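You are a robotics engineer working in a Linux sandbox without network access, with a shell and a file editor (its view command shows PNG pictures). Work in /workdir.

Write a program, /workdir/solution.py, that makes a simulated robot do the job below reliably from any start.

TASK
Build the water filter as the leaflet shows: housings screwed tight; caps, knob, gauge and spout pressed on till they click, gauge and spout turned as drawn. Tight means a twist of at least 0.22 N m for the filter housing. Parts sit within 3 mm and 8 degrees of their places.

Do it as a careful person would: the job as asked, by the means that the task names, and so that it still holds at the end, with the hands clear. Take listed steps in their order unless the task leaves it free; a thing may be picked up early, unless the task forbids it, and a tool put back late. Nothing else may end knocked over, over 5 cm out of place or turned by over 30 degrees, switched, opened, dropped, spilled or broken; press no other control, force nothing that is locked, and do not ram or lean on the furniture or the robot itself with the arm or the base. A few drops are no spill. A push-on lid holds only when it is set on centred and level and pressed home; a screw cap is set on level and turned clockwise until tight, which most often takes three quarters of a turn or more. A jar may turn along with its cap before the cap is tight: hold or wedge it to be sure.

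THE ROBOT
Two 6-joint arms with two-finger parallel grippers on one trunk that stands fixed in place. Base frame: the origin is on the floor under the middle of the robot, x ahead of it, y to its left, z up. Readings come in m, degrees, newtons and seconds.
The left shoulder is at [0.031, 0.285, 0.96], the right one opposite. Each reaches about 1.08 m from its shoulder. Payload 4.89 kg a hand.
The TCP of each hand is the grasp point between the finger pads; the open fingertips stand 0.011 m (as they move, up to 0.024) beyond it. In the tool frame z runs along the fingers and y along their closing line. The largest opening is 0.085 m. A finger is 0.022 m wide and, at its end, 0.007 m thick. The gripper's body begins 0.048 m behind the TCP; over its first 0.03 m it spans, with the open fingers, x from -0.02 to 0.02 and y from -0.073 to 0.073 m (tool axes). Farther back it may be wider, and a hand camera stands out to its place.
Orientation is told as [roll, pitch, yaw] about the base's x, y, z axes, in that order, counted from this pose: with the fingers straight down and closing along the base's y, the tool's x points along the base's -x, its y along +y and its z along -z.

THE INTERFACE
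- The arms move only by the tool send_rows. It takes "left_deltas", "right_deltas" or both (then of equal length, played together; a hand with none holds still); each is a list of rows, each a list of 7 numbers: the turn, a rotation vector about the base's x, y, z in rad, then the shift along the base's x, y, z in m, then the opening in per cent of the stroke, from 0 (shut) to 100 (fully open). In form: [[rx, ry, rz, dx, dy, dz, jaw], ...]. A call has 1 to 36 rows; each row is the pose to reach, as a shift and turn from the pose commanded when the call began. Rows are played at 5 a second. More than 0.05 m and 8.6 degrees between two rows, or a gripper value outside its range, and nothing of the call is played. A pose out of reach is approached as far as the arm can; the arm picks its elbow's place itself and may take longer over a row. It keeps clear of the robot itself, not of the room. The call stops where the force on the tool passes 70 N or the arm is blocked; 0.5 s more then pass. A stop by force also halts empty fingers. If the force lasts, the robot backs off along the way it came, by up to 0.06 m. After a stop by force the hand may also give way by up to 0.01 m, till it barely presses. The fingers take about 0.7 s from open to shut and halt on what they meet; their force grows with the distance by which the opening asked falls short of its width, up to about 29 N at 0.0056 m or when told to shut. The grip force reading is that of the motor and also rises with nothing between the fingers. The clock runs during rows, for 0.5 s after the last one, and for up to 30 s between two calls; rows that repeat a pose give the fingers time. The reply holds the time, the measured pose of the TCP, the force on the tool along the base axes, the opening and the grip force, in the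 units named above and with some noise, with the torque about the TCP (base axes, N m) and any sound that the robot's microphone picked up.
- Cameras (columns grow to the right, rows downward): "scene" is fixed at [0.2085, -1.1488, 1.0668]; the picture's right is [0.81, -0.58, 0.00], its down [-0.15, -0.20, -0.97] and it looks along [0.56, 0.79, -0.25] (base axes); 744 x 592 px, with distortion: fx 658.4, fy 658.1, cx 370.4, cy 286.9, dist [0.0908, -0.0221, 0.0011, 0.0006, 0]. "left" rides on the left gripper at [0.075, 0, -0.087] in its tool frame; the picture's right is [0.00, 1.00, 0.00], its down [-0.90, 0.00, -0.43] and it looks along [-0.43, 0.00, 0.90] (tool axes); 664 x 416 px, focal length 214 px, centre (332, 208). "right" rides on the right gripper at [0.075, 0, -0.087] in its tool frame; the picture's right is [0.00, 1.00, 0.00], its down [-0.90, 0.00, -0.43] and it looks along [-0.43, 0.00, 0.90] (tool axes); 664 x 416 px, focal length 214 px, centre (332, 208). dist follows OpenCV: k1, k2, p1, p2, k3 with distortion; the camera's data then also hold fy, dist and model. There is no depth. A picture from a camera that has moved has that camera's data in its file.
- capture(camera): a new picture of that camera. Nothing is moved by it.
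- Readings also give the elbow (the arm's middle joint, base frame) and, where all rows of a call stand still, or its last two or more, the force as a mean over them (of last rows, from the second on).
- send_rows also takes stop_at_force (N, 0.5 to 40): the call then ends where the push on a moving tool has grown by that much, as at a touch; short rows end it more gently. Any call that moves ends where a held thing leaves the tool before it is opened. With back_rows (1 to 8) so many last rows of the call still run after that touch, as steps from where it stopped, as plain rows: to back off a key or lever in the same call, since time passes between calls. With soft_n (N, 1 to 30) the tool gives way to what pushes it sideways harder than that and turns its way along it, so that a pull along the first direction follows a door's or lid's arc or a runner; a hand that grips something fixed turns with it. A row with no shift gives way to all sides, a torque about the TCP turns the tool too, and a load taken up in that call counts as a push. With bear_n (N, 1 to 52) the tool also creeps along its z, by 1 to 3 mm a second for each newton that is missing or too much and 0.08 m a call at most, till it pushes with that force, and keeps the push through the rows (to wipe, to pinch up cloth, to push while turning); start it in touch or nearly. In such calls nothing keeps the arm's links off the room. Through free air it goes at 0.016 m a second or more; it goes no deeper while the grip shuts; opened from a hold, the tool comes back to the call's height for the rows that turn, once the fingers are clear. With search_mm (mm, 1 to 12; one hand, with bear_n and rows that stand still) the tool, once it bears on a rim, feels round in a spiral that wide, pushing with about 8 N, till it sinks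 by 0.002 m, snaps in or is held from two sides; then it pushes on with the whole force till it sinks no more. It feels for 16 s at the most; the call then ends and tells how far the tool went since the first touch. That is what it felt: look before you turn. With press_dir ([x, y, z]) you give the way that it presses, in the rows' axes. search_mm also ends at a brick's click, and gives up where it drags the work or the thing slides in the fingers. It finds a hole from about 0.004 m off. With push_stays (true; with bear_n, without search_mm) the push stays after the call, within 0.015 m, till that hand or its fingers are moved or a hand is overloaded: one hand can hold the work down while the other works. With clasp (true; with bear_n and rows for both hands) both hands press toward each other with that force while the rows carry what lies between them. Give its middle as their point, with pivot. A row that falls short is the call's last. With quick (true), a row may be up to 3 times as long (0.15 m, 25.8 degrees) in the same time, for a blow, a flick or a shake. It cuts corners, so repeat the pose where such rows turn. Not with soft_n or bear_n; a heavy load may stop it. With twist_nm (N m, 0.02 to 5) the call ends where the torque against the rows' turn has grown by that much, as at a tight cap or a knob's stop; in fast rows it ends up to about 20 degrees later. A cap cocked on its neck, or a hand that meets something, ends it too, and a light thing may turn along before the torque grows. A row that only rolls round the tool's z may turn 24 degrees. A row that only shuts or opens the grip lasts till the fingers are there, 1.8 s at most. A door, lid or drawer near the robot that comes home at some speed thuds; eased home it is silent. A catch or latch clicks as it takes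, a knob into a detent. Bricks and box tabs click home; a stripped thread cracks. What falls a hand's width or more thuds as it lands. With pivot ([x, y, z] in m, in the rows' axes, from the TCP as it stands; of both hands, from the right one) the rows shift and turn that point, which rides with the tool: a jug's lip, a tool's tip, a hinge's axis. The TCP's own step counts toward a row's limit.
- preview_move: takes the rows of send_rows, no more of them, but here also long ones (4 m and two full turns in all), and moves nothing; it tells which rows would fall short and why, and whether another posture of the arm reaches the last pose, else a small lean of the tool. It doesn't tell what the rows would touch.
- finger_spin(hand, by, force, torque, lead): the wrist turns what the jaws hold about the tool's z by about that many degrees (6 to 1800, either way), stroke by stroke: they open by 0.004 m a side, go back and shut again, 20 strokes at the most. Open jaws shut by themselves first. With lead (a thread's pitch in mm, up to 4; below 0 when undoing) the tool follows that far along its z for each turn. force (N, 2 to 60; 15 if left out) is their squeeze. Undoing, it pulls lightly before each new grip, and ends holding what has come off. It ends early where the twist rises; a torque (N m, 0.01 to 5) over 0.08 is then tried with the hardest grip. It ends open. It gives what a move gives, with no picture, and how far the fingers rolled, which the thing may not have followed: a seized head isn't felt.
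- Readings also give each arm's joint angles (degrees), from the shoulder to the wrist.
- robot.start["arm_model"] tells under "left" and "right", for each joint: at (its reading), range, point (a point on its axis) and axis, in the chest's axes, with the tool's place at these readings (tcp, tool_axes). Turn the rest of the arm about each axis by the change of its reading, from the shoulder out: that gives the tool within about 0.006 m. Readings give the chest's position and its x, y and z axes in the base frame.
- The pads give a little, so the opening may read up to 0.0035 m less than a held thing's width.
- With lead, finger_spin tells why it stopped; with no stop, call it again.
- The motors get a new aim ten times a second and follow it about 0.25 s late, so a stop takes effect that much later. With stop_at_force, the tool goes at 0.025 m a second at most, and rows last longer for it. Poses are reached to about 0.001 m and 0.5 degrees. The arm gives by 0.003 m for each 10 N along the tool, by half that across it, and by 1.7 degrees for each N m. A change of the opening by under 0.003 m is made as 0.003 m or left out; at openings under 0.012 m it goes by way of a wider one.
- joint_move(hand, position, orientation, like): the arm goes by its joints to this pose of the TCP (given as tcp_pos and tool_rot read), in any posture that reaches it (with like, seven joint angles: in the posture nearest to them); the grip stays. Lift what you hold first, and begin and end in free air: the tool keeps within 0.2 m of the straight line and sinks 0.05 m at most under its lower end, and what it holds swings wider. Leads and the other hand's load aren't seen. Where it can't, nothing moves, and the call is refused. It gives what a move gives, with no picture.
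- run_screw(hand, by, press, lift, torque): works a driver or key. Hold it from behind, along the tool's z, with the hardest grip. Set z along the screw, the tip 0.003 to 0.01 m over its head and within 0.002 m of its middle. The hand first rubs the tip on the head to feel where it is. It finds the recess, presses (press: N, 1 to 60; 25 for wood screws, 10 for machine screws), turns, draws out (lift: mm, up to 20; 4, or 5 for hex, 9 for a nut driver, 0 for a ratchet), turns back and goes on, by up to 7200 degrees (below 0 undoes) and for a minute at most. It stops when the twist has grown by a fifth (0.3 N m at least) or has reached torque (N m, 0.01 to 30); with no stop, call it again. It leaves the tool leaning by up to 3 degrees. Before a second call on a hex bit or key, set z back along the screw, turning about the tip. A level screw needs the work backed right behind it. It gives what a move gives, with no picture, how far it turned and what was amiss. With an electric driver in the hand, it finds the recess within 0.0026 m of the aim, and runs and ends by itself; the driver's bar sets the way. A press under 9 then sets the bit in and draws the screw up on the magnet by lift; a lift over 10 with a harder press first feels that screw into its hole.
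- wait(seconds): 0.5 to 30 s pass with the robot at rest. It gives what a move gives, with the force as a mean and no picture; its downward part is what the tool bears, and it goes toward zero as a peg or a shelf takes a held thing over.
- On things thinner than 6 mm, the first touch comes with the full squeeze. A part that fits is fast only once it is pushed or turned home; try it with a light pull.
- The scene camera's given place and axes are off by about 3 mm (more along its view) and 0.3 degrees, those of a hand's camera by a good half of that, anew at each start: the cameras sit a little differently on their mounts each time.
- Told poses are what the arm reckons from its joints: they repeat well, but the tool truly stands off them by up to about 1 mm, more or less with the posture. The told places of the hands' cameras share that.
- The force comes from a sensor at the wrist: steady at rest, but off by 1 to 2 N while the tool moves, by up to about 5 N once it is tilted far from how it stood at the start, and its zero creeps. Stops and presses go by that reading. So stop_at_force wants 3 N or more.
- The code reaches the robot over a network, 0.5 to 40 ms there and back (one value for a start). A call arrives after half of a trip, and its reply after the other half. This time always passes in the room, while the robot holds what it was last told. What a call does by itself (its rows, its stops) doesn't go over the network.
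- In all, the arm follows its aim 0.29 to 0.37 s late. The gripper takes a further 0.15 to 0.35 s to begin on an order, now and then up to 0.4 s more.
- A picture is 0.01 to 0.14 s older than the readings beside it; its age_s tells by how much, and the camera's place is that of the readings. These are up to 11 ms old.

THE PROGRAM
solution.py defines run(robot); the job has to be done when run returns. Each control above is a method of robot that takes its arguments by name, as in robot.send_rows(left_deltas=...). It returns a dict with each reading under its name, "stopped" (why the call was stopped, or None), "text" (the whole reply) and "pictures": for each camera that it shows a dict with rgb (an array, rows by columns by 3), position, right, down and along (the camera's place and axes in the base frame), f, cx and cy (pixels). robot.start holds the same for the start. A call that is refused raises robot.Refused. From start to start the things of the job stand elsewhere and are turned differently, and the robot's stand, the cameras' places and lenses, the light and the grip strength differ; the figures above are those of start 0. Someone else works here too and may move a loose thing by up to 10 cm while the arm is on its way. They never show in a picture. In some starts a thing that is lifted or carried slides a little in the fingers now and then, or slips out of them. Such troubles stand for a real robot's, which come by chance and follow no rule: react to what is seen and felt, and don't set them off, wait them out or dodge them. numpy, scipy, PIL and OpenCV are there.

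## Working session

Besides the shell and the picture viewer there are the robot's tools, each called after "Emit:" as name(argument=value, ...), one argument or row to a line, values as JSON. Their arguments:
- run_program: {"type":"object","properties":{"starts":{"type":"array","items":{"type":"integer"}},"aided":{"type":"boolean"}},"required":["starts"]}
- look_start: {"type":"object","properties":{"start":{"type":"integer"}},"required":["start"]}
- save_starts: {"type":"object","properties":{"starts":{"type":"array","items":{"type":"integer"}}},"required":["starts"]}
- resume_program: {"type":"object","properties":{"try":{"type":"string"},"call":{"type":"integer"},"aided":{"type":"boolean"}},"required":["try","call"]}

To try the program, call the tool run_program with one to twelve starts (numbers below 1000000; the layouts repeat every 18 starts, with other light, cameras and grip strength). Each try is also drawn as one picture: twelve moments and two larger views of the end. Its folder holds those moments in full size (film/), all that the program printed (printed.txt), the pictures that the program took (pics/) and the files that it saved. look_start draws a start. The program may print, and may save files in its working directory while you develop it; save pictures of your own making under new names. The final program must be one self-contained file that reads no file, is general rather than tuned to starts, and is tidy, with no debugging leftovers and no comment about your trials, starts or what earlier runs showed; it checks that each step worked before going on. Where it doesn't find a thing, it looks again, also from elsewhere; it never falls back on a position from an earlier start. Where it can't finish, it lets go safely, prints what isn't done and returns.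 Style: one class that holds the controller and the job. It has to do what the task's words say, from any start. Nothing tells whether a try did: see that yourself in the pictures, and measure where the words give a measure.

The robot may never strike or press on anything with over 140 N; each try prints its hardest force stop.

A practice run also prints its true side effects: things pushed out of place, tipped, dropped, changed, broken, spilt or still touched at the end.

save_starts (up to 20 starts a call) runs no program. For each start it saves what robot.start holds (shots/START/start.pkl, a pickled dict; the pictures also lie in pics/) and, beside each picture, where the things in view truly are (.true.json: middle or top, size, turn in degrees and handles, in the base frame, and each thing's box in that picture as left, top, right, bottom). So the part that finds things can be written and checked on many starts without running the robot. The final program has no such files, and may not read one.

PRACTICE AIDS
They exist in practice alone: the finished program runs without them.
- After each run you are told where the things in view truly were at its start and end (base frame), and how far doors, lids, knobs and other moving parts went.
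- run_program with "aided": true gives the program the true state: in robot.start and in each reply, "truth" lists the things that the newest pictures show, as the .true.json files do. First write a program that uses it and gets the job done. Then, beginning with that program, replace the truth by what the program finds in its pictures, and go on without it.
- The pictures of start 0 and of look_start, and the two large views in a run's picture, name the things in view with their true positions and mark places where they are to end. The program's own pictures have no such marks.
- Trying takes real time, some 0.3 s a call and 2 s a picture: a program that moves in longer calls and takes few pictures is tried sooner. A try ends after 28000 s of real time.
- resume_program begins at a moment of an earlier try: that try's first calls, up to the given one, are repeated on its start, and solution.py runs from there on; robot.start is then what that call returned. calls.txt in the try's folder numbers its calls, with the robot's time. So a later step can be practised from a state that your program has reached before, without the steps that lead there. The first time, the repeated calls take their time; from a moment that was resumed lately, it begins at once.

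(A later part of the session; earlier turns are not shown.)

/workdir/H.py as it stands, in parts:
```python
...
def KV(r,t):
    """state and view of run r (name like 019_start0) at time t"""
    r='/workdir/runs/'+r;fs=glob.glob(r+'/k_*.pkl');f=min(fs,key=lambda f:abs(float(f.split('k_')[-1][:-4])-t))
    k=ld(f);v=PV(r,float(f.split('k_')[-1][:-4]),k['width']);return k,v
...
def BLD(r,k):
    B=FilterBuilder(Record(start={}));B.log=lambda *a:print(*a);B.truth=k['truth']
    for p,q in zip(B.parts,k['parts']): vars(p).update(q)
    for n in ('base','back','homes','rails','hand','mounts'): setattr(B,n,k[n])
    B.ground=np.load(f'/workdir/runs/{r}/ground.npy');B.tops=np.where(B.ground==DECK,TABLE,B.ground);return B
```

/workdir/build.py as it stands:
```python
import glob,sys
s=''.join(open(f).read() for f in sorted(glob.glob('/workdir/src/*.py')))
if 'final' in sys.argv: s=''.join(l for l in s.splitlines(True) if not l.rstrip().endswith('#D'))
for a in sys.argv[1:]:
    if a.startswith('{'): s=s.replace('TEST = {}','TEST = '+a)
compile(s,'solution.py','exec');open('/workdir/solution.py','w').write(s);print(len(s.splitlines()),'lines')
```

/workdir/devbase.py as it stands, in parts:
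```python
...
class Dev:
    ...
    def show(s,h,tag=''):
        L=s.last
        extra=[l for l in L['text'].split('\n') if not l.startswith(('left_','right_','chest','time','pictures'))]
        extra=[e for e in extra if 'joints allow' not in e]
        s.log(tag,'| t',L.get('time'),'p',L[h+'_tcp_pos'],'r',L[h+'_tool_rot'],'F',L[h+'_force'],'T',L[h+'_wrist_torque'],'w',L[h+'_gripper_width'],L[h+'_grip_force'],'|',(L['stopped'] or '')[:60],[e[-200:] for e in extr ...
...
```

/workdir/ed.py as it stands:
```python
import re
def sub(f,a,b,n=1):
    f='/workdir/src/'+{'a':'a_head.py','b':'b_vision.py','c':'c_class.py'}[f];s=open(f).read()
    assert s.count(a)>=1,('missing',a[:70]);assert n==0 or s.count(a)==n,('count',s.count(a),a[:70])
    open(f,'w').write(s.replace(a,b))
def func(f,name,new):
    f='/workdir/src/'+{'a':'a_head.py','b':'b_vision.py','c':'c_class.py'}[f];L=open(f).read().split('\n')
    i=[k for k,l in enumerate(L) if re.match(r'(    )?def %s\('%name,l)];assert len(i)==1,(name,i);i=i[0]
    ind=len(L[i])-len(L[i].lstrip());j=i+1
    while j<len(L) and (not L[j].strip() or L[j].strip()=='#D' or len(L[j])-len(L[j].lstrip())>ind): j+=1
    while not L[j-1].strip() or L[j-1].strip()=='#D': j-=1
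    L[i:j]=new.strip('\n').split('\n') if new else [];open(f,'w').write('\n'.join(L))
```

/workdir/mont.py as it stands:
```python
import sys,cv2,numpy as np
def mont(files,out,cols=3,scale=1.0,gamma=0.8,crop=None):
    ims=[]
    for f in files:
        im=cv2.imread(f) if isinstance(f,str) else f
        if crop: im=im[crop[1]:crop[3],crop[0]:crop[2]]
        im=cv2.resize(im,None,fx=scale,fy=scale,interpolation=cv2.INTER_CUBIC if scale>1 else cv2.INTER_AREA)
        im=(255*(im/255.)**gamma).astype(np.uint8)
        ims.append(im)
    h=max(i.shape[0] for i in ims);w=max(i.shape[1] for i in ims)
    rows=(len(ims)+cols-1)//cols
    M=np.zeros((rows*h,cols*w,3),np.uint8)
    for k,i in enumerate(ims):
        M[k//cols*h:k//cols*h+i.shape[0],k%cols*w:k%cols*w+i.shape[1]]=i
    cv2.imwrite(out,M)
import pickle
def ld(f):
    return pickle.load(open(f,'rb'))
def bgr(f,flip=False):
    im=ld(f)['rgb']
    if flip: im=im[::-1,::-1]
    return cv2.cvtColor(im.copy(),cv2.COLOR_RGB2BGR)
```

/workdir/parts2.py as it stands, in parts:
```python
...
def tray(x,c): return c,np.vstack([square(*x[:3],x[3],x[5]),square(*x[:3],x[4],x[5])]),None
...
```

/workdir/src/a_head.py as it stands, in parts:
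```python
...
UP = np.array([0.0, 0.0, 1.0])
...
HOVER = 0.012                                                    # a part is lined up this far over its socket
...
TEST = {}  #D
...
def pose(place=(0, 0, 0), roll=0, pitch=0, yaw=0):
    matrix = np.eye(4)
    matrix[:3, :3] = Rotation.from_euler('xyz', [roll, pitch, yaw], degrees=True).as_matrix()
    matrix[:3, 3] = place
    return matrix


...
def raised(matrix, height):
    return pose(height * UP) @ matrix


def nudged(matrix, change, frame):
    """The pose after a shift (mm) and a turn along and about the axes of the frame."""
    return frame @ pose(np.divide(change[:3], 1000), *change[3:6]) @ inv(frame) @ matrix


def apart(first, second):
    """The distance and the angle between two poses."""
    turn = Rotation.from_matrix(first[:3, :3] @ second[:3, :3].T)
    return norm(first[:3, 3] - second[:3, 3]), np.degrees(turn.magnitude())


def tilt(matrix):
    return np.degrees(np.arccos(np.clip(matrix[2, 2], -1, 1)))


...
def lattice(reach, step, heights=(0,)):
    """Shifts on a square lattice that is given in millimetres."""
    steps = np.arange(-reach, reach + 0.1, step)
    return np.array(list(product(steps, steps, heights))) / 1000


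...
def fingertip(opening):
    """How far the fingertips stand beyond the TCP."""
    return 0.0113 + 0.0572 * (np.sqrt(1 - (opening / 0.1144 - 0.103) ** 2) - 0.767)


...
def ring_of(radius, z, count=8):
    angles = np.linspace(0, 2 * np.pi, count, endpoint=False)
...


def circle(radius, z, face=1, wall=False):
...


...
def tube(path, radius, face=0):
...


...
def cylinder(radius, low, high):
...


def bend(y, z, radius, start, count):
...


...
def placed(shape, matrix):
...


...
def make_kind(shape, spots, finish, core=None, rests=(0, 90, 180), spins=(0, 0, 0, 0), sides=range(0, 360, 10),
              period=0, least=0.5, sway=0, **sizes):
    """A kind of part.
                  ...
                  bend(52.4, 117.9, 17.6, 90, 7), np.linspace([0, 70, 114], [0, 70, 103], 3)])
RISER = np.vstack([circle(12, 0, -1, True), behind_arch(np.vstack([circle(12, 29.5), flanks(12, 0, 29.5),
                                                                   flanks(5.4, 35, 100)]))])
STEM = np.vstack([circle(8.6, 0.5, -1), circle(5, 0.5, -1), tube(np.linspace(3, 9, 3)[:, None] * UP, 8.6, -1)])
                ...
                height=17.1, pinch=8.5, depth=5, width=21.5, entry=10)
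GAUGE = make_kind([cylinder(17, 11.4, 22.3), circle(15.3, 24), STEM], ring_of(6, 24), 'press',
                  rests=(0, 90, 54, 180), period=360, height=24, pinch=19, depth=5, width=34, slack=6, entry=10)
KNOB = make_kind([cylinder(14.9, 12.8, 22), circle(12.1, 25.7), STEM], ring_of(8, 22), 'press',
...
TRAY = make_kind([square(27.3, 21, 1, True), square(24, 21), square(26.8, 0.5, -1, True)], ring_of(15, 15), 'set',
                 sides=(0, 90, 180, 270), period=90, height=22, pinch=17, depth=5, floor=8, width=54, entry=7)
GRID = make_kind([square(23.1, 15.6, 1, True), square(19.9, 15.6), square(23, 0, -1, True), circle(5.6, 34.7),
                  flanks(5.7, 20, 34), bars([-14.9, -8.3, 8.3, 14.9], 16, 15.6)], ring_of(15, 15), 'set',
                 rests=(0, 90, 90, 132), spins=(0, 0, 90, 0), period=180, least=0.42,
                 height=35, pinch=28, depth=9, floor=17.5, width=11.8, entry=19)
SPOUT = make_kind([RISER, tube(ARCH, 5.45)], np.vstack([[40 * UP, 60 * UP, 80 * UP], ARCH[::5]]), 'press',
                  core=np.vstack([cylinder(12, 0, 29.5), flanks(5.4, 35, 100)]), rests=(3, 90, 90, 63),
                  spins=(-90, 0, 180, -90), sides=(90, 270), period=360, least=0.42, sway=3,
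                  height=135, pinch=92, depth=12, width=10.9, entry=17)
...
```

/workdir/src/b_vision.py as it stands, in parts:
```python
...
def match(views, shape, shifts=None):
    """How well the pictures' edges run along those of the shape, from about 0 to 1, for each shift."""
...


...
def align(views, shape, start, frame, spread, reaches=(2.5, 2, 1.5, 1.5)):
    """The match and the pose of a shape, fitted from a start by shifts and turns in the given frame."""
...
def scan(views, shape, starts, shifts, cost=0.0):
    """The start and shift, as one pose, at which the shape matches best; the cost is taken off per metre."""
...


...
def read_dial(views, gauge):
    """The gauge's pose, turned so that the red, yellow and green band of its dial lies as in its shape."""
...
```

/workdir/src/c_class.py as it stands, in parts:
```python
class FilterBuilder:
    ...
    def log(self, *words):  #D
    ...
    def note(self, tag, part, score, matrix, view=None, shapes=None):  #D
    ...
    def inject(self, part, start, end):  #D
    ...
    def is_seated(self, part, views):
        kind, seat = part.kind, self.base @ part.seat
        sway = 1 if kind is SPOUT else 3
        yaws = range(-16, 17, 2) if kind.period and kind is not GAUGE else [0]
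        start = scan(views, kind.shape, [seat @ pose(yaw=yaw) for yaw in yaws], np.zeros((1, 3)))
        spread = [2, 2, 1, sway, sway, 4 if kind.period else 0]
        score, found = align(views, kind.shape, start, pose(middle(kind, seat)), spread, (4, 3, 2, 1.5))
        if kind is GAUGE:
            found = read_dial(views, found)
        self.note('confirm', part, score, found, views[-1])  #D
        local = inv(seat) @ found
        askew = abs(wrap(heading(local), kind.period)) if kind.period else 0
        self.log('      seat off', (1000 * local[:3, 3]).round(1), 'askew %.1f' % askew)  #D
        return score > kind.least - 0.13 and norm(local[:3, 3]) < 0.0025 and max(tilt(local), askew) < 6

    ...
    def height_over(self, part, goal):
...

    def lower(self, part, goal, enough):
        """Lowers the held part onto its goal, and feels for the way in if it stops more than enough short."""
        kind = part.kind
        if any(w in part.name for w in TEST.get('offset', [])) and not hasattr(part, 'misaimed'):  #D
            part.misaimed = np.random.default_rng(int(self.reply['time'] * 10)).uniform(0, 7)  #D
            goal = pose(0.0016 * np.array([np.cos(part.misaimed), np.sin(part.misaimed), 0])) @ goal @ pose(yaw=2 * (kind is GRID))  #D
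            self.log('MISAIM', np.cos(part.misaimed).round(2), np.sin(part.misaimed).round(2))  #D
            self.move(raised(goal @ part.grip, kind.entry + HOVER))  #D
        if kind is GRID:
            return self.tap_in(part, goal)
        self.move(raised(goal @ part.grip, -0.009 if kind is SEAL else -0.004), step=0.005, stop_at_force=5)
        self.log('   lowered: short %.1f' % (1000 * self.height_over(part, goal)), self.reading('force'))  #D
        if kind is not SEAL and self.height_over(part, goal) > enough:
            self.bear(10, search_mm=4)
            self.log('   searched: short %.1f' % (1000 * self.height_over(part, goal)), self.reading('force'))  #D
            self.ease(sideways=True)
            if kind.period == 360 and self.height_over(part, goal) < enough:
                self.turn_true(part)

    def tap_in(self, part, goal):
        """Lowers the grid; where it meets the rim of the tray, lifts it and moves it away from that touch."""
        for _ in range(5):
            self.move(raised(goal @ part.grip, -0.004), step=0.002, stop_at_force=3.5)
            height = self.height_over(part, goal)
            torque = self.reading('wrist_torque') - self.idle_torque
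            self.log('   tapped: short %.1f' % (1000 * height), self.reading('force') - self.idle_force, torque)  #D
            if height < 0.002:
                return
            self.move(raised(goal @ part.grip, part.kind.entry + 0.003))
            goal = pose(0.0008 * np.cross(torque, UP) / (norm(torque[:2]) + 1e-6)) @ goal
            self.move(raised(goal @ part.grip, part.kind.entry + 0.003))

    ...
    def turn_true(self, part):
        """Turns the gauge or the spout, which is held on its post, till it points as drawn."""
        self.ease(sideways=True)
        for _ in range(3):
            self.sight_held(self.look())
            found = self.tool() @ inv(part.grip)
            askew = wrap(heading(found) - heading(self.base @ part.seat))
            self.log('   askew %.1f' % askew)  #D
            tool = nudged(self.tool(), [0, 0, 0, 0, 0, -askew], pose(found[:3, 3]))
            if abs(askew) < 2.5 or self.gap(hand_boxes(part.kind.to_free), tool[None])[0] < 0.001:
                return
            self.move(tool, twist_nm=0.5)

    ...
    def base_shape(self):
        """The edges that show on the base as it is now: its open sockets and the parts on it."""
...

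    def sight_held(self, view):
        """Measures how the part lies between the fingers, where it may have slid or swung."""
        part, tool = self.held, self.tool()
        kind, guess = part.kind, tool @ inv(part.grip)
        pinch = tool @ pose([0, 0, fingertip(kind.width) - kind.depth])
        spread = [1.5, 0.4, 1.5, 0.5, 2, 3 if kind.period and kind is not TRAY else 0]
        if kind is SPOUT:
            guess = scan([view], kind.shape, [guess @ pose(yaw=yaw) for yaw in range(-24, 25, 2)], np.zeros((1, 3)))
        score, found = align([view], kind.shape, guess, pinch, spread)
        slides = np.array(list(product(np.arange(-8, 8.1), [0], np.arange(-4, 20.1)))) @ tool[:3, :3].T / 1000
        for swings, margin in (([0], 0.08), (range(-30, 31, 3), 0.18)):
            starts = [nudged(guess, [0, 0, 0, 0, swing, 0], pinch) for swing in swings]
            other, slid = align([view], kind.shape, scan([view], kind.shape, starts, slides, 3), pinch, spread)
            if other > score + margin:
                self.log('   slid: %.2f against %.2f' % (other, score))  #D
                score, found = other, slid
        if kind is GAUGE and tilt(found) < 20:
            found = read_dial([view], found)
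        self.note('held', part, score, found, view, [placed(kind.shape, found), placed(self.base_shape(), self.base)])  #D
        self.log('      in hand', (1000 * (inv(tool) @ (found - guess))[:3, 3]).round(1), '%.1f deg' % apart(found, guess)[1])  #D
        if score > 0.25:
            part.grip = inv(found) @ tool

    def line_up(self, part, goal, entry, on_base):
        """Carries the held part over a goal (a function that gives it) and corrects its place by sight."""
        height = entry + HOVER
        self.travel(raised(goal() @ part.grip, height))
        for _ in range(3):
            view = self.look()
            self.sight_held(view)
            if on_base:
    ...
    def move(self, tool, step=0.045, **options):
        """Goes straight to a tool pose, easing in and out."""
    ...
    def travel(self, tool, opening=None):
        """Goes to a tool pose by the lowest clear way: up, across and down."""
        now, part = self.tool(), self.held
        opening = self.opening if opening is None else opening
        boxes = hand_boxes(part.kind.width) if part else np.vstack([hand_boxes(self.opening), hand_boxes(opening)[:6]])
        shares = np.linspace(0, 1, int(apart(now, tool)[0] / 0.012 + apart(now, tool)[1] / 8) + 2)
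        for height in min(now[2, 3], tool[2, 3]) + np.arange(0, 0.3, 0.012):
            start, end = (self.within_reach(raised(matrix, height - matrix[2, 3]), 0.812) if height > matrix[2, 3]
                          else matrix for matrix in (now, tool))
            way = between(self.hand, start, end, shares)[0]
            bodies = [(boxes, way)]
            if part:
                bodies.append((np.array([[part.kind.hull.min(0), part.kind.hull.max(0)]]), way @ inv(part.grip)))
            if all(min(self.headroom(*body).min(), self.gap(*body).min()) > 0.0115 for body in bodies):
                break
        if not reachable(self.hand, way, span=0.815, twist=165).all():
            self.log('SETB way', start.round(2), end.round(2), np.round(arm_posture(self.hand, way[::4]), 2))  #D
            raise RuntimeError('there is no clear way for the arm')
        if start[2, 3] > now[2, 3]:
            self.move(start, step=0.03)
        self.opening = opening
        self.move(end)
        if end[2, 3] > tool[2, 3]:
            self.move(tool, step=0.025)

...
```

```bash
cd /workdir && cat > e6.py <<'EOF'
from ed import *
sub('a',"GAUGE = make_kind([cylinder(17, 11.4, 22.3), circle(15.3, 24), STEM], ring_of(6, 24), 'press',\n                  rests=(0, 90, 54, 180), period=360, height=24, pinch=19, depth=5, width=34, slack=6, entry=10)",
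"GAUGE = make_kind([cylinder(17, 11.4, 22.3), circle(15.3, 24), circle(11, 24), circle(9, 24), STEM], ring_of(6, 24),\n                  'press', rests=(0, 90, 54, 180), period=360,\n                  height=24, pinch=19, depth=5, width=34, slack=6, entry=10)")
sub('a',"RISER = np.vstack(","CREST = tube(np.vstack([bend(33.6, 101.9, 33.6, 135, 12)[:6], np.linspace([0, 36, 135.5], [0, 50, 135.5], 6),\n                        bend(52.4, 117.9, 17.6, 90, 10)[:8]]), 5.45)\nRISER = np.vstack(")
func('c','sight_held',r'''
    def sight_held(self, view):
        """Measures how the part lies between the fingers, where it may have slid down, swung or rolled."""
        part, tool = self.held, self.tool()
        kind, guess = part.kind, tool @ inv(part.grip)
        if kind is SPOUT and part.grip[1, 0] > 0.7:  # the arch hides all else, and shows nothing but the roll
            rolls = [guess @ pose(yaw=yaw) for yaw in np.arange(-24, 24.1, 0.5)]
            found = scan([view], CREST, rolls, lattice(0, 1, range(-8, 3, 2)))
            self.note('held', part, match([view], placed(CREST, found))[0], found, view)  #D
            found[:3, 3] = guess[:3, 3]
            part.grip = inv(found) @ tool
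            return
        pinch = tool @ pose([0, 0, fingertip(kind.width) - kind.depth])
        spread = [1.5, 0.4, 1.5, 0.5, 2, 3 if kind.period and kind is not TRAY else 0]
        score, found = align([view], kind.shape, guess, pinch, spread)
        slides = np.array([aside * tool[:3, 0] - down * UP for aside in (-1, 0, 1) for down in range(-4, 21)]) / 1000
        for swings, margin in (([0], 0.1), (range(-30, 31, 3), 0.18)):
            starts = [nudged(guess, [0, 0, 0, 0, swing, 0], pinch) for swing in swings]
            other, slid = align([view], kind.shape, scan([view], kind.shape, starts, slides, 3), pinch, spread)
            self.log('      other %.2f against %.2f' % (other, score), (1000 * (inv(tool) @ (slid - guess))[:3, 3]).round(1))  #D
            if other > score + margin:
                self.log('   slid: %.2f against %.2f' % (other, score))  #D
                score, found = other, slid
        if kind is GAUGE and tilt(found) < 20:
            found = read_dial([view], found)
        self.note('held', part, score, found, view, [placed(kind.shape, found), placed(self.base_shape(), self.base)])  #D
        self.log('      in hand', (1000 * (inv(tool) @ (found - guess))[:3, 3]).round(1), '%.1f deg' % apart(found, guess)[1])  #D
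        if score > 0.25:
            part.grip = inv(found) @ tool
''')
sub('c',"yaws = range(-16, 17, 2) if","yaws = range(-16, 17) if")
func('c','tap_in',r'''
    def tap_in(self, part, goal):
        """Lowers the grid gently, and again a little aside or turned as long as it meets the rim of the tray."""
        for x, y, yaw in ((0, 0, 0), (1, 0, 0), (0, 1, 0), (-1, 0, 0), (0, -1, 0), (0, 0, 2), (0, 0, -2)):
            tool = nudged(goal, [x, y, 0, 0, 0, yaw], goal) @ part.grip
            self.move(raised(tool, part.kind.entry + 0.003))
            self.move(raised(tool, -0.004), step=0.002, stop_at_force=3.5)
            self.log('   tapped: short %.1f' % (1000 * self.height_over(part, goal)))  #D
            if self.height_over(part, goal) < 0.002:
                return
            self.move(raised(tool, part.kind.entry + 0.003))
''')
sub('c',"        self.opening = opening\n        self.move(end)\n","        self.opening = opening\n        if part and TEST: self.inject(part, self.tool(), end)  #D\n        self.move(end)\n")
EOF
python3 e6.py; cat > t21.py <<'EOF'
from H import *
import collections
os.chdir('tmpd');D=collections.defaultdict(list)
runs=[x.split('/')[-1] for x in sorted(glob.glob('/workdir/runs/019_*')+glob.glob('/workdir/runs/020_*'))][int(sys.argv[1])::2]
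for r in runs:
  seen=set()
  for f in sorted(glob.glob(f'/workdir/runs/{r}/d_*_held.jpg')):
    t,name=f.split('/d_')[-1].split('_')[:2];t=float(t)
    if name in seen or name=='spout': continue
    seen.add(name);k,v=KV(r,t);B=BLD(r,k);L=[];B.log=lambda *a:L.append(' '.join(map(str,a)));B.tool=lambda:k['tool']
    B.held=p=[p for p in B.parts if p.name==k['held']][0];g0=p.grip;B.sight_held(v)
    o=[l for l in L if 'other' in l];h=[l for l in L if ' held' in l][0]
    d=1000*(inv(p.grip)-inv(g0))[:3,3];m=[float(l.split()[1])-float(l.split()[3]) for l in o]
    err=np.array(h.split('err [')[1].split(']')[0].split(),float) if 'err' in h else np.full(3,np.nan)
    D[name.strip('123')].append([float(h.split()[1]),*d,*m,*err])
    if max(m)>.06 or norm(d)>2: print(r,name,t,*o,h,d.round(1))
pickle.dump(dict(D),open('/workdir/tmpd/D%s.pkl'%sys.argv[1],'wb'))
EOF
(python3 t21.py 0 > o1.txt 2>&1 & python3 t21.py 1 > o2.txt 2>&1; wait); cat o1.txt o2.txt | sed 's/  */ /g' | cut -c1-230; python3 - <<'EOF'
import pickle,numpy as np
np.set_printoptions(precision=2,suppress=True,linewidth=170)
A,B=[pickle.load(open(f'/workdir/tmpd/D{i}.pkl','rb')) for i in (0,1)]
for k in A:
    X=np.array(A[k]+B[k]);print(k[:12].ljust(12),len(X),'score min %.2f med %.2f'%(X[:,0].min(),np.median(X[:,0])),'d',np.median(X[:,1:4],0),X[:,1:4].std(0))
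EOF
```

```text
019_start0 centringring2 296.2 other 0.64 against 0.62 [-1. 0. 2.3] other 0.68 against 0.62 [-2.4 -0.1 4.3] held 0.62 [797.8 -32.8 845.6] tilt 0.3 yaw -3.2 err [-0.2 1.2 -0.4] yaw 178 tilt 0 [ 0.6 -0. 0.3]
019_start15 centringring2 322.6 other 0.57 against 0.53 [-1. -0.1 1.3] other 0.63 against 0.53 [-3. -0.1 3. ] held 0.53 [761.5 -99.7 844.7] tilt 0.9 yaw 1.0 err [-1.5 -0.7 -0.3] yaw 178 tilt 0 [ 0.5 -0.1 0.3]
019_start3 knob 998.5 other 0.38 against 0.37 [-0.3 0.1 0.7] other 0.48 against 0.37 [-8.8 0. 0.6] held 0.37 [ 716.9 -123.9 772.9] tilt 0.6 yaw 109.8 [0.1 0. 0.3]
020_start4 blackcap 122.8 other 0.37 against 0.34 [ 1. 0.1 -1.8] other 0.48 against 0.34 [-3.4 0.1 -1.7] held 0.34 [689.8 -42.1 768.9] tilt 1.1 yaw -0.0 err [ 0.8 0.9 -0.1] yaw 39 tilt 0 [-0. 0.2 -0.2]
019_start1 seal1 88.9 other 0.57 against 0.55 [-0.6 -0. 1.1] other 0.65 against 0.55 [-1.7 0. 1.3] held 0.55 [722.1 -17.4 782. ] tilt 0.4 yaw -92.1 err [ 0.1 -1.4 -2. ] yaw -92 tilt 5 [-0.2 0. 0.1]
019_start16 centringring1 266.3 other 0.57 against 0.55 [-1.4 -0.2 2.7] other 0.63 against 0.55 [-2.8 -0.2 4. ] held 0.55 [833.1 32.1 844.8] tilt 0.2 yaw 3.4 err [ 0.1 0.1 -0.2] yaw 179 tilt 0 [-0. -0. 0.5]
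019_start16 centringring2 292.3 other 0.54 against 0.54 [ 0.9 -0.1 -0.3] other 0.63 against 0.54 [-3.5 -0.3 4.3] held 0.54 [837.4 -49.5 844.8] tilt 0.6 yaw 3.3 err [-1.6 -0.5 -0.2] yaw 179 tilt 0 [ 0.6 -0.1 0.1]
019_start16 bluecap 1123.3 other 0.56 against 0.55 [ 0.5 0.1 -2.3] other 0.63 against 0.55 [ 1.1 -0. 0.2] held 0.55 [ 791.8 -533.4 746.3] tilt 90.0 yaw 90.1 [-0.8 0. -0.5]
019_start16 driptray 1678.3 other 0.59 against -0.01 [ 2.2 -0.1 4.4] other 0.59 against 0.59 [ 2.2 -0.1 4.4] held 0.59 [ 790. -249. 763.3] tilt 0.9 yaw -86.1 err [ 0. -0. 0.3] yaw -86 tilt 1 [ 2.2 -0.1 4.4]
020_start6 gauge 190.4 other 0.36 against 0.25 [-0.6 -0.2 -1.6] other 0.38 against 0.36 [ 1.4 -0.3 -3. ] held 0.36 [759.5 37.1 773.8] tilt 0.9 yaw -94.0 [-0.6 -0.2 -1.6]
seal         33 score min 0.55 med 0.68 d [-0.41  0.14  0.33] [0.49 0.12 0.59]
sedimentcart 11 score min 0.41 med 0.52 d [ 0.49  0.04 -0.19] [0.25 0.36 0.32]
carboncartri 11 score min 0.34 med 0.46 d [0.17 0.2  0.21] [0.28 0.37 0.31]
mineralcartr 11 score min 0.50 med 0.59 d [0.65 0.07 0.19] [0.29 0.39 0.18]
centringring 33 score min 0.52 med 0.64 d [ 0.23  0.01 -0.02] [0.29 0.12 0.29]
housing      33 score min 0.35 med 0.50 d [ 0.22  0.   -0.47] [0.4  0.53 0.43]
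whitecap     13 score min 0.29 med 0.38 d [ 0.26 -0.11  0.  ] [0.31 0.17 0.28]
blackcap     13 score min 0.33 med 0.40 d [-0.17  0.05  0.03] [0.21 0.14 0.23]
bluecap      13 score min 0.29 med 0.44 d [0.13 0.03 0.08] [0.35 0.1  0.22]
gauge        13 score min 0.36 med 0.47 d [-0.01  0.01  0.07] [0.49 0.26 0.53]
knob         13 score min 0.33 med 0.45 d [0.12 0.03 0.2 ] [0.26 0.14 0.19]
driptray     13 score min 0.41 med 0.52 d [-0.17 -0.06  0.14] [0.83 0.15 1.18]
dripgrid     13 score min 0.39 med 0.44 d [ 0.73  0.01 -0.52] [0.48 0.19 0.39]
```

```bash
cd /workdir && python3 - <<'EOF'
from ed import *
sub('c',"(range(-30, 31, 3), 0.18)","(range(-30, 31, 3), 0.22)")
sub('c',"        if kind is GRID:\n            return self.tap_in(part, goal)","        if any(w in part.name for w in TEST.get('twist', [])) and not hasattr(part, 'twisted'):  #D\n            part.twisted, goal = True, goal @ pose(yaw=12)  #D\n            self.move(raised(goal @ part.grip, kind.entry + HOVER))  #D\n        if kind is GRID:\n            return self.tap_in(part, goal)")
EOF
python3 build.py "{'drop':0.6,'twist':['spout','gauge'],'only':['cap','gauge','knob','drip','spout'],'which':['cap','knob','drip'],'seed':1}"
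cat > show.sh <<'EOF'
#!/bin/bash
# show.sh run from-pattern lines
grep -A${3:-400} -m1 "$2" /workdir/runs/$1/log.txt | grep -v "in hand\|ways\|base edges\|  other \|stopped in row\|seat off\| base \[\|stroke\|tighten\| width " | sed 's/  */ /g' | cut -c1-${4:-150}
EOF
chmod +x show.sh
```

```text
1631 lines
```

Emit:
run_program(
  starts=[8,10,15],
  aided=true,
)

```text
start 8: the program ran to its end; ended at 2132 s after 789 calls; force stops 1, the hardest at 76 N; side effects: wf grid on the floor; picture: runs/021_start8/film.png
truly, at the start (base frame, m): water filter base middle [0.682, -0.106, 0.736], turned -95.0 degrees; seal ring middle [0.601, -0.525, 0.728], turned 1.0 degrees; sediment cartridge middle [0.662, 0.263, 0.764], turned -174.0 degrees; centring ring middle [0.585, 0.341, 0.724], turned -174.0 degrees; seal ring middle [0.6, -0.44, 0.728], turned 1.0 degrees; carbon cartridge middle [0.671, 0.177, 0.764], turned -174.0 degrees; centring ring middle [0.594, 0.255, 0.724], turned -174.0 degrees; seal ring middle [0.599, -0.354, 0.728], turned 1.0 degrees; mineral cartridge middle [0.652, 0.348, 0.764], turned -174.0 degrees; centring ring middle [0.603, 0.17, 0.724], turned -174.0 degrees; drip tray middle [0.744, -0.448, 0.73], turned 1.0 degrees; drip grid middle [0.736, -0.62, 0.727], turned 116.0 degrees; filter housing middle [0.732, 0.357, 0.771], turned -174.0 degrees; drain cap middle [0.672, -0.444, 0.727], turned 1.0 degrees; filter housing middle [0.741, 0.271, 0.771], turned -174.0 degrees; drain cap middle [0.616, -0.603, 0.719], turned -108.0 degrees
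truly, at the end (base frame, m): water filter base middle [0.673, -0.665, 0.736], turned -93.0 degrees; seal ring middle [0.583, -1.048, 0.728], turned -8.0 degrees; sediment cartridge middle [0.662, 0.263, 0.764], turned -174.0 degrees; centring ring middle [0.585, 0.341, 0.724], turned -174.0 degrees; seal ring middle [0.59, -0.969, 0.728], turned -7.0 degrees; carbon cartridge middle [0.671, 0.177, 0.764], turned -174.0 degrees; centring ring middle [0.594, 0.255, 0.724], turned -174.0 degrees; seal ring middle [0.604, -0.883, 0.728], turned -7.0 degrees; mineral cartridge middle [0.652, 0.348, 0.764], turned -174.0 degrees; centring ring middle [0.603, 0.17, 0.724], turned -174.0 degrees; drip tray middle [0.73, -0.986, 0.73], turned -1.0 degrees; filter housing middle [0.732, 0.357, 0.771], turned -174.0 degrees; drain cap middle [0.639, -0.523, 0.747], turned 10.0 degrees; filter housing middle [0.741, 0.271, 0.771], turned -174.0 degrees; drain cap middle [0.634, -0.604, 0.747], turned -64.0 degrees; filter housing middle [0.75, 0.186, 0.771], turned -174.0 degrees
white cap: it slipped out of the fingers.
gauge: it is not seen in its place.
gauge: the base is not where it was.
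gauge: the base is not where it was.
gauge: the base is not where it was.
gauge: the base is not where it was.
gauge: the base is not where it was.
gauge: the base is not where it was.
gauge: the base is not where it was.
gauge: the base is not where it was.
gauge: the base is not where it was.
gauge: the base is not where it was.
gauge: the base is not where it was.
gauge: the base is not where it was.
gauge: the base is not where it was.
GAVE UP gauge the gauge could not be fitted
GAVE UP knob the knob was not found
GAVE UP drip tray the drip tray was not found
GAVE UP spout the spout was not found
Not done: seal 1, seal 2, seal 3, sediment cartridge, carbon cartridge, mineral cartridge, centring ring 1, centring ring 2, centring ring 3, housing 1, housing 2, housing 3, gauge, knob, drip tray, drip grid, spout.

start 10: the program ran to its end; ended at 595 s after 285 calls; force stops 0; side effects: none; picture: runs/021_start10/film.png
truly, at the start (base frame, m): water filter base middle [0.696, 0.0, 0.736], turned -84.0 degrees; seal ring middle [0.621, -0.422, 0.728], turned -1.0 degrees; sediment cartridge middle [0.653, 0.355, 0.764], turned 177.0 degrees; centring ring middle [0.59, 0.445, 0.724], turned 177.0 degrees; seal ring middle [0.623, -0.336, 0.728], turned -1.0 degrees; carbon cartridge middle [0.648, 0.269, 0.764], turned 177.0 degrees; centring ring middle [0.585, 0.359, 0.724], turned 177.0 degrees; seal ring middle [0.625, -0.25, 0.728], turned -1.0 degrees; mineral cartridge middle [0.658, 0.441, 0.764], turned 177.0 degrees; centring ring middle [0.58, 0.273, 0.724], turned 177.0 degrees; drip tray middle [0.767, -0.349, 0.73], turned -1.0 degrees; drip grid middle [0.73, -0.427, 0.736], turned -171.0 degrees; filter housing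 middle [0.738, 0.436, 0.771], turned 177.0 degrees; drain cap middle [0.695, -0.343, 0.727], turned -1.0 degrees; filter housing middle [0.733, 0.35, 0.771], turned 177.0 degrees; drain cap middle [0.68, -0.542, 0.719], turned -155.0 degrees
truly, at the end (base frame, m): water filter base middle [0.697, 0.0, 0.736], turned -84.0 degrees; seal ring middle [0.621, -0.422, 0.728], turned -1.0 degrees; sediment cartridge middle [0.653, 0.355, 0.764], turned 177.0 degrees; centring ring middle [0.59, 0.445, 0.724], turned 177.0 degrees; seal ring middle [0.623, -0.336, 0.728], turned -1.0 degrees; carbon cartridge middle [0.648, 0.269, 0.764], turned 177.0 degrees; centring ring middle [0.585, 0.359, 0.724], turned 177.0 degrees; seal ring middle [0.625, -0.25, 0.728], turned -1.0 degrees; mineral cartridge middle [0.658, 0.441, 0.764], turned 177.0 degrees; centring ring middle [0.58, 0.273, 0.724], turned 177.0 degrees; drip tray middle [0.683, -0.137, 0.749], turned -83.0 degrees; drip grid middle [0.683, -0.136, 0.759], turned -83.0 degrees; filter housing middle [0.738, 0.436, 0.771], turned 177.0 degrees; drain cap middle [0.64, 0.135, 0.747], turned 67.0 degrees; filter housing middle [0.733, 0.35, 0.771], turned 177.0 degrees; drain cap middle [0.649, 0.053, 0.747], turned -158.0 degrees
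white cap: it slipped out of the fingers.
knob: it slipped out of the fingers.
Not done: seal 1, seal 2, seal 3, sediment cartridge, carbon cartridge, mineral cartridge, centring ring 1, centring ring 2, centring ring 3, housing 1, housing 2, housing 3.

start 15: the program ran to its end; ended at 2546 s after 800 calls; force stops 0; side effects: none; picture: runs/021_start15/film.png
truly, at the start (base frame, m): water filter base middle [0.735, -0.157, 0.736], turned -89.0 degrees; seal ring middle [0.608, -0.576, 0.728], turned 0.0 degrees; sediment cartridge middle [0.668, 0.203, 0.764], turned 177.0 degrees; centring ring middle [0.604, 0.293, 0.724], turned 177.0 degrees; seal ring middle [0.608, -0.49, 0.728], turned 0.0 degrees; carbon cartridge middle [0.663, 0.117, 0.764], turned 177.0 degrees; centring ring middle [0.6, 0.207, 0.724], turned 177.0 degrees; seal ring middle [0.608, -0.404, 0.728], turned 0.0 degrees; mineral cartridge middle [0.672, 0.289, 0.764], turned 177.0 degrees; centring ring middle [0.595, 0.121, 0.724], turned 177.0 degrees; drip tray middle [0.752, -0.5, 0.73], turned 0.0 degrees; drip grid middle [0.679, -0.551, 0.736], turned -89.0 degrees; filter housing middle [0.752, 0.285, 0.771], turned 177.0 degrees; drain cap middle [0.68, -0.495, 0.727], turned 0.0 degrees; filter housing middle [0.748, 0.199, 0.771], turned 177.0 degrees; drain cap middle [0.679, -0.659, 0.718], turned 31.0 degrees
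truly, at the end (base frame, m): water filter base middle [0.735, -0.158, 0.736], turned -89.0 degrees; seal ring middle [0.608, -0.576, 0.728], turned 0.0 degrees; sediment cartridge middle [0.668, 0.203, 0.764], turned 177.0 degrees; centring ring middle [0.604, 0.293, 0.724], turned 177.0 degrees; seal ring middle [0.608, -0.49, 0.728], turned 0.0 degrees; carbon cartridge middle [0.663, 0.117, 0.764], turned 177.0 degrees; centring ring middle [0.6, 0.207, 0.724], turned 177.0 degrees; seal ring middle [0.608, -0.404, 0.728], turned 0.0 degrees; mineral cartridge middle [0.672, 0.289, 0.764], turned 177.0 degrees; centring ring middle [0.595, 0.121, 0.724], turned 177.0 degrees; drip tray middle [0.709, -0.293, 0.749], turned 91.0 degrees; drip grid middle [0.708, -0.292, 0.759], turned -89.0 degrees; filter housing middle [0.752, 0.285, 0.771], turned 177.0 degrees; drain cap middle [0.69, -0.018, 0.747], turned -70.0 degrees; filter housing middle [0.748, 0.199, 0.771], turned 177.0 degrees; drain cap middle [0.612, -0.298, 0.718], turned -14.0 degrees
GAVE UP black cap the black cap could not be fitted
blue cap: it slipped out of the fingers.
knob: it slipped out of the fingers.
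drip tray: it slipped out of the fingers.
drip grid: it slipped out of the fingers.
spout: there is no way to grip it.
spout: there is no way to grip it.
spout: there is no way to grip it.
spout: there is no way to grip it.
spout: there is no way to grip it.
spout: there is no way to grip it.
spout: there is no way to grip it.
spout: there is no way to grip it.
spout: there is no way to grip it.
spout: there is no way to grip it.
spout: there is no way to grip it.
spout: there is no way to grip it.
spout: there is no way to grip it.
spout: there is no way to grip it.
GAVE UP spout the spout could not be fitted
Not done: seal 1, seal 2, seal 3, sediment cartridge, carbon cartridge, mineral cartridge, centring ring 1, centring ring 2, centring ring 3, housing 1, housing 2, housing 3, black cap, spout.
```

```bash
cd /workdir && grep -A48 -m1 "== gauge" runs/021_start8/log.txt | grep -v "in hand\|ways\|  other " | sed 's/  */ /g' | cut -c1-220
```

```text
 279.8 29 == gauge
 282.2 29 sight1 0.54 [ 670.2 -332.9 731. ] tilt 0.0 yaw 0.0 
 296.1 32 identified [(0.45, 0), (0.42, 2), (0.41, 3), (0.4, 180), (0.31, 14), (0.28, 157), (0.27, 38), (0.26, 32)]
 296.1 32 sight3 0.62 [ 670.2 -333. 731. ] tilt 0.0 yaw -3.0 
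 296.1 32 plan right cost 0.8 lean 0 yaw 34 -> -66 [ 0. 0. 37.5] gaps 12 14
 304.1 33 sight4 0.63 [ 670.4 -333. 731. ] tilt 0.0 yaw -5.0 
 309.3 33 width 0.0333 [0.1 0.1 1.4]
 318.0 33 held 0.33 [650.5 -1.8 772.4] tilt 0.1 yaw -91.4 
 318.0 33 base edges 261 0.52
 318.0 33 base [-0.3 -0.1] 0.52 [ 682.2 -105. 736. ] tilt 0.0 yaw -95.4 err [0.2 1. 0. ] yaw -95 tilt 0
 319.3 33 held 0.36 [650. -2.1 771.6] tilt 0.1 yaw -96.7 
 319.3 33 base edges 235 0.50
 319.3 33 base [-0.1 0.1] 0.50 [ 682.1 -104.9 736. ] tilt 0.0 yaw -95.4 err [0.1 1.1 0. ] yaw -95 tilt 0
 323.9 33 * None stopped in row 6 (right hand): the force on the tool changed by as muc
 323.9 33 lowered: short 8.9 [0.3 0.2 0.3]
 331.1 33 * None stopped in row 8 (right hand): it sank and bears again, or is held fro
 331.1 33 searched: short 1.3 [0.6 0.7 2.4]
 331.1 34 held 0.36 [649.2 -3.6 751.1] tilt 1.3 yaw -85.2 
 331.1 34 askew 10.2
 332.5 34 held 0.41 [649.2 -3.1 752.1] tilt 0.8 yaw -94.3 
 332.5 34 askew 1.1
 335.0 34 pressed 18 short 1.6 [-2.2 -0.2 17.5] False
 337.3 34 * snap None
 337.3 34 pressed 26 short -4.1 [-3. -0.6 22.1] True
 340.5 34 held 0.29 [649.2 -2.9 746. ] tilt 1.8 yaw -91.0 
 340.5 34 askew 4.4
 341.8 34 held 0.31 [649.4 -3.4 745.7] tilt 2.9 yaw -95.4 
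 341.8 34 askew -0.1
```

View /workdir/runs/021_start8/film.png

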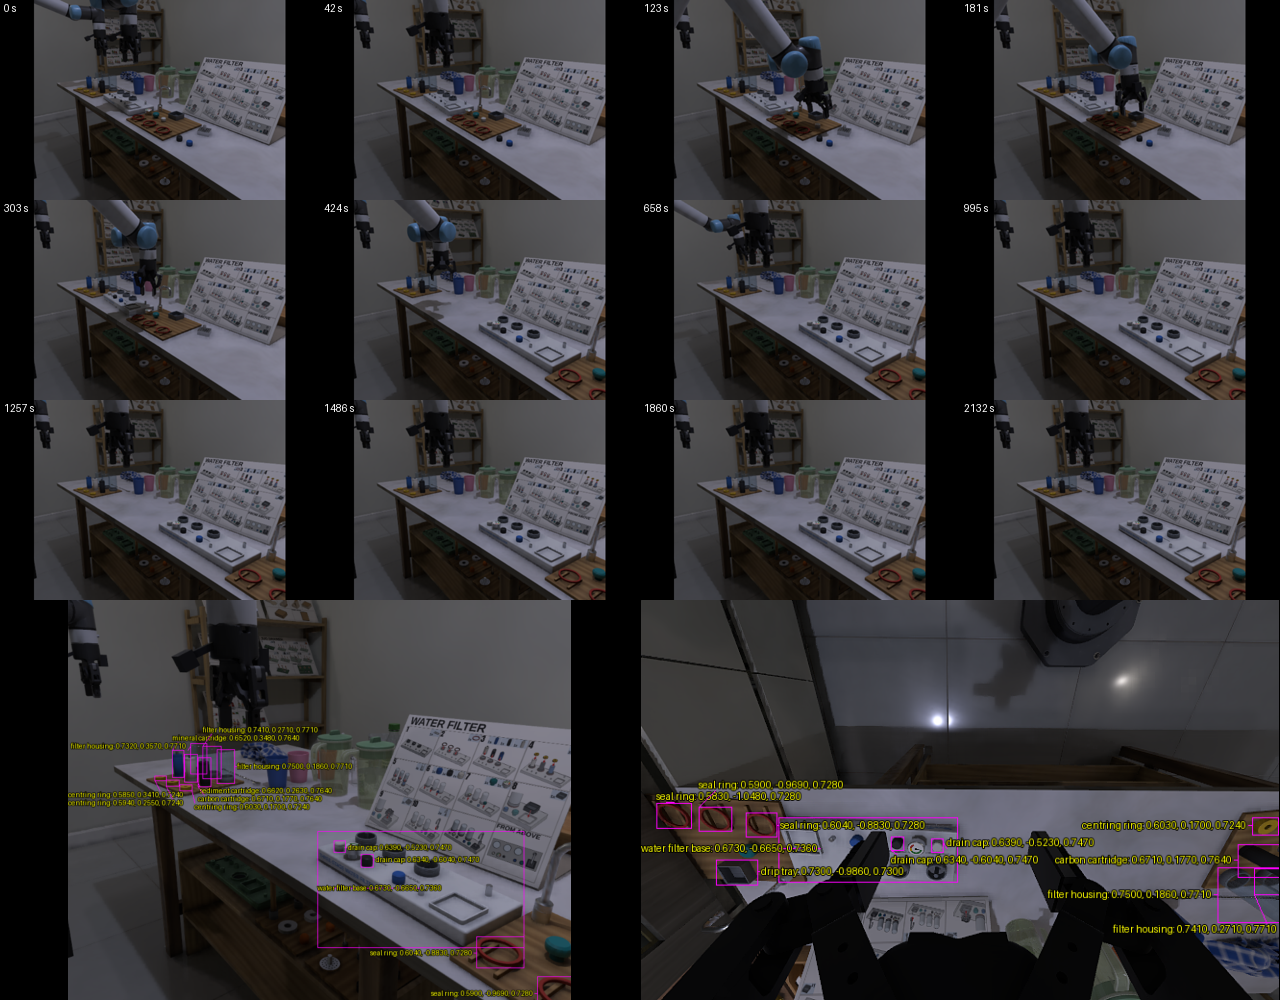

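```bash
cd /workdir && awk '$1>341 && $1<440' runs/021_start8/log.txt | grep -v "in hand\|ways\|  other " | sed 's/  */ /g' | cut -c1-260; awk '$2>375 && $2<425' runs/021_start8/calls.txt | cut -c1-150 | head -40
```

```text
 341.8 34 held 0.31 [649.4 -3.4 745.7] tilt 2.9 yaw -95.4 
 341.8 34 askew -0.1
 344.9 34 confirm 0.49 [649.9 -2.9 750.1] tilt 1.4 yaw -102.4 
 344.9 34 seat off [0.4 0.1 0.1] askew 7.0
 350.0 34 base edges 497 0.58
 350.0 34 base [-0.4 -0.5] 0.58 [ 681.7 -105.5 736. ] tilt 0.0 yaw -95.5 err [-0.3 0.5 0. ] yaw -95 tilt 0
 350.0 34 confirm 0.51 [649.8 -2.8 750.1] tilt 0.9 yaw -102.5 
 350.0 34 seat off [-0.2 0.2 0.1] askew 7.0
 353.8 35 confirm 0.50 [649.3 -2.7 749.6] tilt 1.5 yaw -101.5 
 353.8 35 seat off [-0.3 -0.4 -0.4] askew 6.0
 357.7 35 base edges 526 0.60
 357.7 35 base [0.2 0.2] 0.60 [ 681.9 -105.3 736. ] tilt 0.0 yaw -95.5 err [-0.1 0.7 0. ] yaw -95 tilt 0
 357.7 35 confirm 0.50 [649.6 -2.3 750.2] tilt 1.0 yaw -102.5 
 357.7 35 seat off [-0.6 -0.1 0.2] askew 7.0
 357.7 35 SETBACK it is not seen in its place
 357.7 35 == gauge
 367.0 35 base edges 588 0.58
 367.0 35 base [0.2 0.2] 0.58 [ 682.1 -105. 736. ] tilt 0.0 yaw -95.6 err [0.1 1. 0. ] yaw -95 tilt 0
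 384.3 38 identified [(0.35, 0), (0.31, 9), (0.28, 16), (0.28, 180), (0.24, 54), (0.22, 166), (0.22, 133), (0.22, 32)]
 384.3 38 sight3 0.50 [649.5 -2.6 750. ] tilt 0.0 yaw 3.0 
 384.3 38 plan right cost 0.8 lean 0 yaw 59 -> 64 [ 0. 0. 37.5] gaps 15 16
 389.9 38 sight4 0.52 [649.5 -2.5 750. ] tilt 0.0 yaw -110.0 
 395.1 39 width 0.0341 [ 0.7 -0.2 1.4]
 400.0 39 held 0.37 [649. -1.3 773.6] tilt 1.1 yaw -101.5 
 400.0 39 base edges 311 0.16
 400.0 39 base scanned 0.23 [6. 3.7]
 400.0 39 base [6. 3.7] 0.23 [ 688.1 -101.4 736. ] tilt 0.0 yaw -96.3 err [ 7.1 1.6 -14. ] yaw -95 tilt 5
 401.5 39 held 0.39 [6.574e+02 4.000e-01 7.741e+02] tilt 1.1 yaw -96.5 
 401.5 39 base edges 301 0.19
 401.5 39 base scanned 0.22 [3.1 3. ]
 401.5 39 base [-0.4 -0.2] 0.19 [ 687.7 -101.6 736. ] tilt 0.0 yaw -96.1 err [ 1.7 0.4 -14. ] yaw -97 tilt 6
 401.5 39 SETBACK the base is not where it was
 401.5 39 == gauge
 410.5 41 * thud stopped in row 21 (right hand): the force on the tool passed its limit
 410.5 41 off by 0.07032932779916536 7.047855301784686 time: 410.5
 412.0 41 * None stopped in row 5 (right hand): the force on the tool changed by as muc
 424.2 41 base edges 588 -0.00
 424.2 46 base scanned 0.09 [-87.4 102. ]
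 424.2 46 base [-87.4 102. ] 0.09 [6.007e+02 6.000e-01 7.360e+02] tilt 0.0 yaw -103.5 
 424.2 46 SETBACK the base is not where it was
 424.2 46 == gauge
 438.3 47 base edges 588 -0.01
 438.3 51 base scanned 0.08 [-87.7 102.3]
 438.3 51 base [-87.7 102.3] 0.08 [600.4 0.9 736. ] tilt 0.0 yaw -102.8 
 438.3 51 SETBACK the base is not where it was
 438.3 51 == gauge
185 375.3 s send_rows
186 375.3 s capture
187 379.9 s send_rows
188 384.3 s send_rows
189 384.4 s capture
190 389.9 s send_rows
191 389.9 s capture
192 391.2 s send_rows
193 393.4 s send_rows
194 395.1 s send_rows
195 396.5 s send_rows
196 397.6 s send_rows
197 398.9 s send_rows
198 400.0 s send_rows
199 400.0 s capture
200 401.5 s send_rows
201 401.5 s capture
202 404.9 s send_rows
203 410.5 s send_rows
204 412.0 s send_rows
205 414.2 s send_rows
206 416.1 s send_rows
207 420.2 s send_rows
208 420.2 s capture
209 424.2 s send_rows
210 424.2 s capture
```

```bash
cd /workdir && for r in 021_start10 021_start15; do for p in "== gauge" "== spout"; do grep -A45 -m1 "$p" runs/$r/log.txt | grep "==\|held\|askew\|lowered\|searched\|pressed\|confirm\|\* \|SETB\|sight\|ident" | sed 's/  */ /g' | cut -c1-130 | awk 'NR>1 && /==/{exit} {print}'; done; done
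```

```text
 233.1 26 == gauge
 235.5 27 sight1 0.53 [ 697.2 -230.8 731. ] tilt 0.0 yaw -9.0 
 249.5 29 identified [(0.44, 0), (0.42, 180), (0.41, 5), (0.41, 1), (0.4, 175), (0.34, 15), (0.33, 17), (0.28, 170)]
 249.5 29 sight3 0.64 [ 697.2 -230.9 731. ] tilt 0.0 yaw -6.0 
 257.3 30 sight4 0.65 [ 697.2 -231. 731. ] tilt 0.0 yaw -8.0 
 271.0 30 held 0.38 [644.5 97. 772.2] tilt 0.4 yaw -84.1 
 275.8 30 * None stopped in row 7 (right hand): the force on the tool changed by as muc
 275.8 30 lowered: short 9.1 [0.4 1.5 0.1]
 282.7 30 * None stopped in row 8 (right hand): it sank and bears again, or is held fro
 282.7 30 searched: short 1.1 [1.2 3. 0.2]
 285.0 30 held 0.39 [643.6 95.8 751. ] tilt 1.3 yaw -71.4 
 285.0 30 askew 12.8
 286.8 30 held 0.41 [643.7 95.8 751.1] tilt 1.3 yaw -84.1 
 286.8 30 askew 0.0
 289.3 30 * snap None
 289.3 30 pressed 18 short -0.4 [-5. -3.3 17.3] True
 292.7 31 held 0.42 [643.5 95.5 750. ] tilt 1.3 yaw -85.0 
 292.7 31 askew -0.8
 295.9 31 confirm 0.53 [643.5 95.9 750.3] tilt 0.9 yaw -86.2 
 295.9 31 seat off [0.2 0. 0.3] askew 2.0
 529.5 58 == spout
 531.8 58 sight1 0.52 [ 768.8 -233.2 787. ] tilt 3.3 yaw 177.8 
 536.4 59 sight2 0.55 [ 769. -233.1 787. ] tilt 3.4 yaw 178.6 
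 552.8 59 held 0.57 [ 756.1 -127.1 834.2] tilt 0.2 yaw 94.6 
 557.5 59 * None stopped in row 7 (right hand): the force on the tool changed by as muc
 557.5 59 lowered: short 15.3 [ 0.8 0.7 -1.7]
 575.8 59 searched: short 0.6 [1.5 1.8 7.4]
 579.2 59 held 0.51 [ 760.8 -127.2 806.4] tilt 0.1 yaw 105.4 
 579.2 59 askew 9.7
 580.7 59 held 0.52 [ 760.7 -127.4 808.4] tilt 0.5 yaw 95.5 
 580.7 59 askew -0.2
 583.1 59 * snap None
 583.1 59 pressed 18 short -0.7 [-6.6 -4.3 18.3] True
 586.8 59 held 0.57 [ 758.7 -128.3 804.9] tilt 0.2 yaw 95.5 
 586.8 59 askew -0.2
 590.8 59 confirm 0.38 [ 755.1 -127.8 805.4] tilt 0.0 yaw 96.7 
 590.8 59 seat off [-0.2 0.6 -0.1] askew 1.0
1114.9 1527 == gauge
1117.2 1527 sight1 0.55 [ 681. -385.4 731. ] tilt 0.0 yaw -6.0 
1122.6 1527 sight2 0.63 [ 681. -385.4 731. ] tilt 0.0 yaw -6.0 
1135.5 1527 held 0.36 [692.1 -59.3 771.8] tilt 0.5 yaw -87.8 
1140.2 1527 * None stopped in row 8 (right hand): the force on the tool changed by as muc
1140.2 1527 lowered: short 0.9 [-0.8 -0.3 2.2]
1142.4 1527 * snap None
1142.4 1527 pressed 18 short -0.7 [-6.1 -3.1 18.8] True
1145.5 1527 held 0.40 [692. -60.2 749.1] tilt 0.6 yaw -78.6 
1145.5 1527 askew 10.3
1147.4 1528 held 0.43 [691.8 -60.1 749.4] tilt 0.4 yaw -86.0 
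1147.4 1528 askew 2.8
1148.5 1528 held 0.44 [691.7 -60. 749.8] tilt 0.6 yaw -88.8 
1148.5 1528 askew 0.0
1151.5 1528 confirm 0.51 [691.8 -59.9 750.1] tilt 2.9 yaw -88.9 
1151.5 1528 seat off [0.5 0.4 0.1] askew 0.0
1766.8 1681 == spout
1770.0 1681 sight1 0.15 [ 762. -376.9 787. ] tilt 2.8 yaw -177.7 
1783.5 1708 identified [(0.31, 95), (0.3, 91), (0.25, 90), (0.21, 91), (0.21, 91), (0.21, 90), (0.19, 108), (0.19, 101)]
1783.5 1708 sight3 0.44 [ 769.4 -389.4 731. ] tilt 93.8 yaw 22.0 
1783.5 1859 SETBACK there is no way to grip it
```

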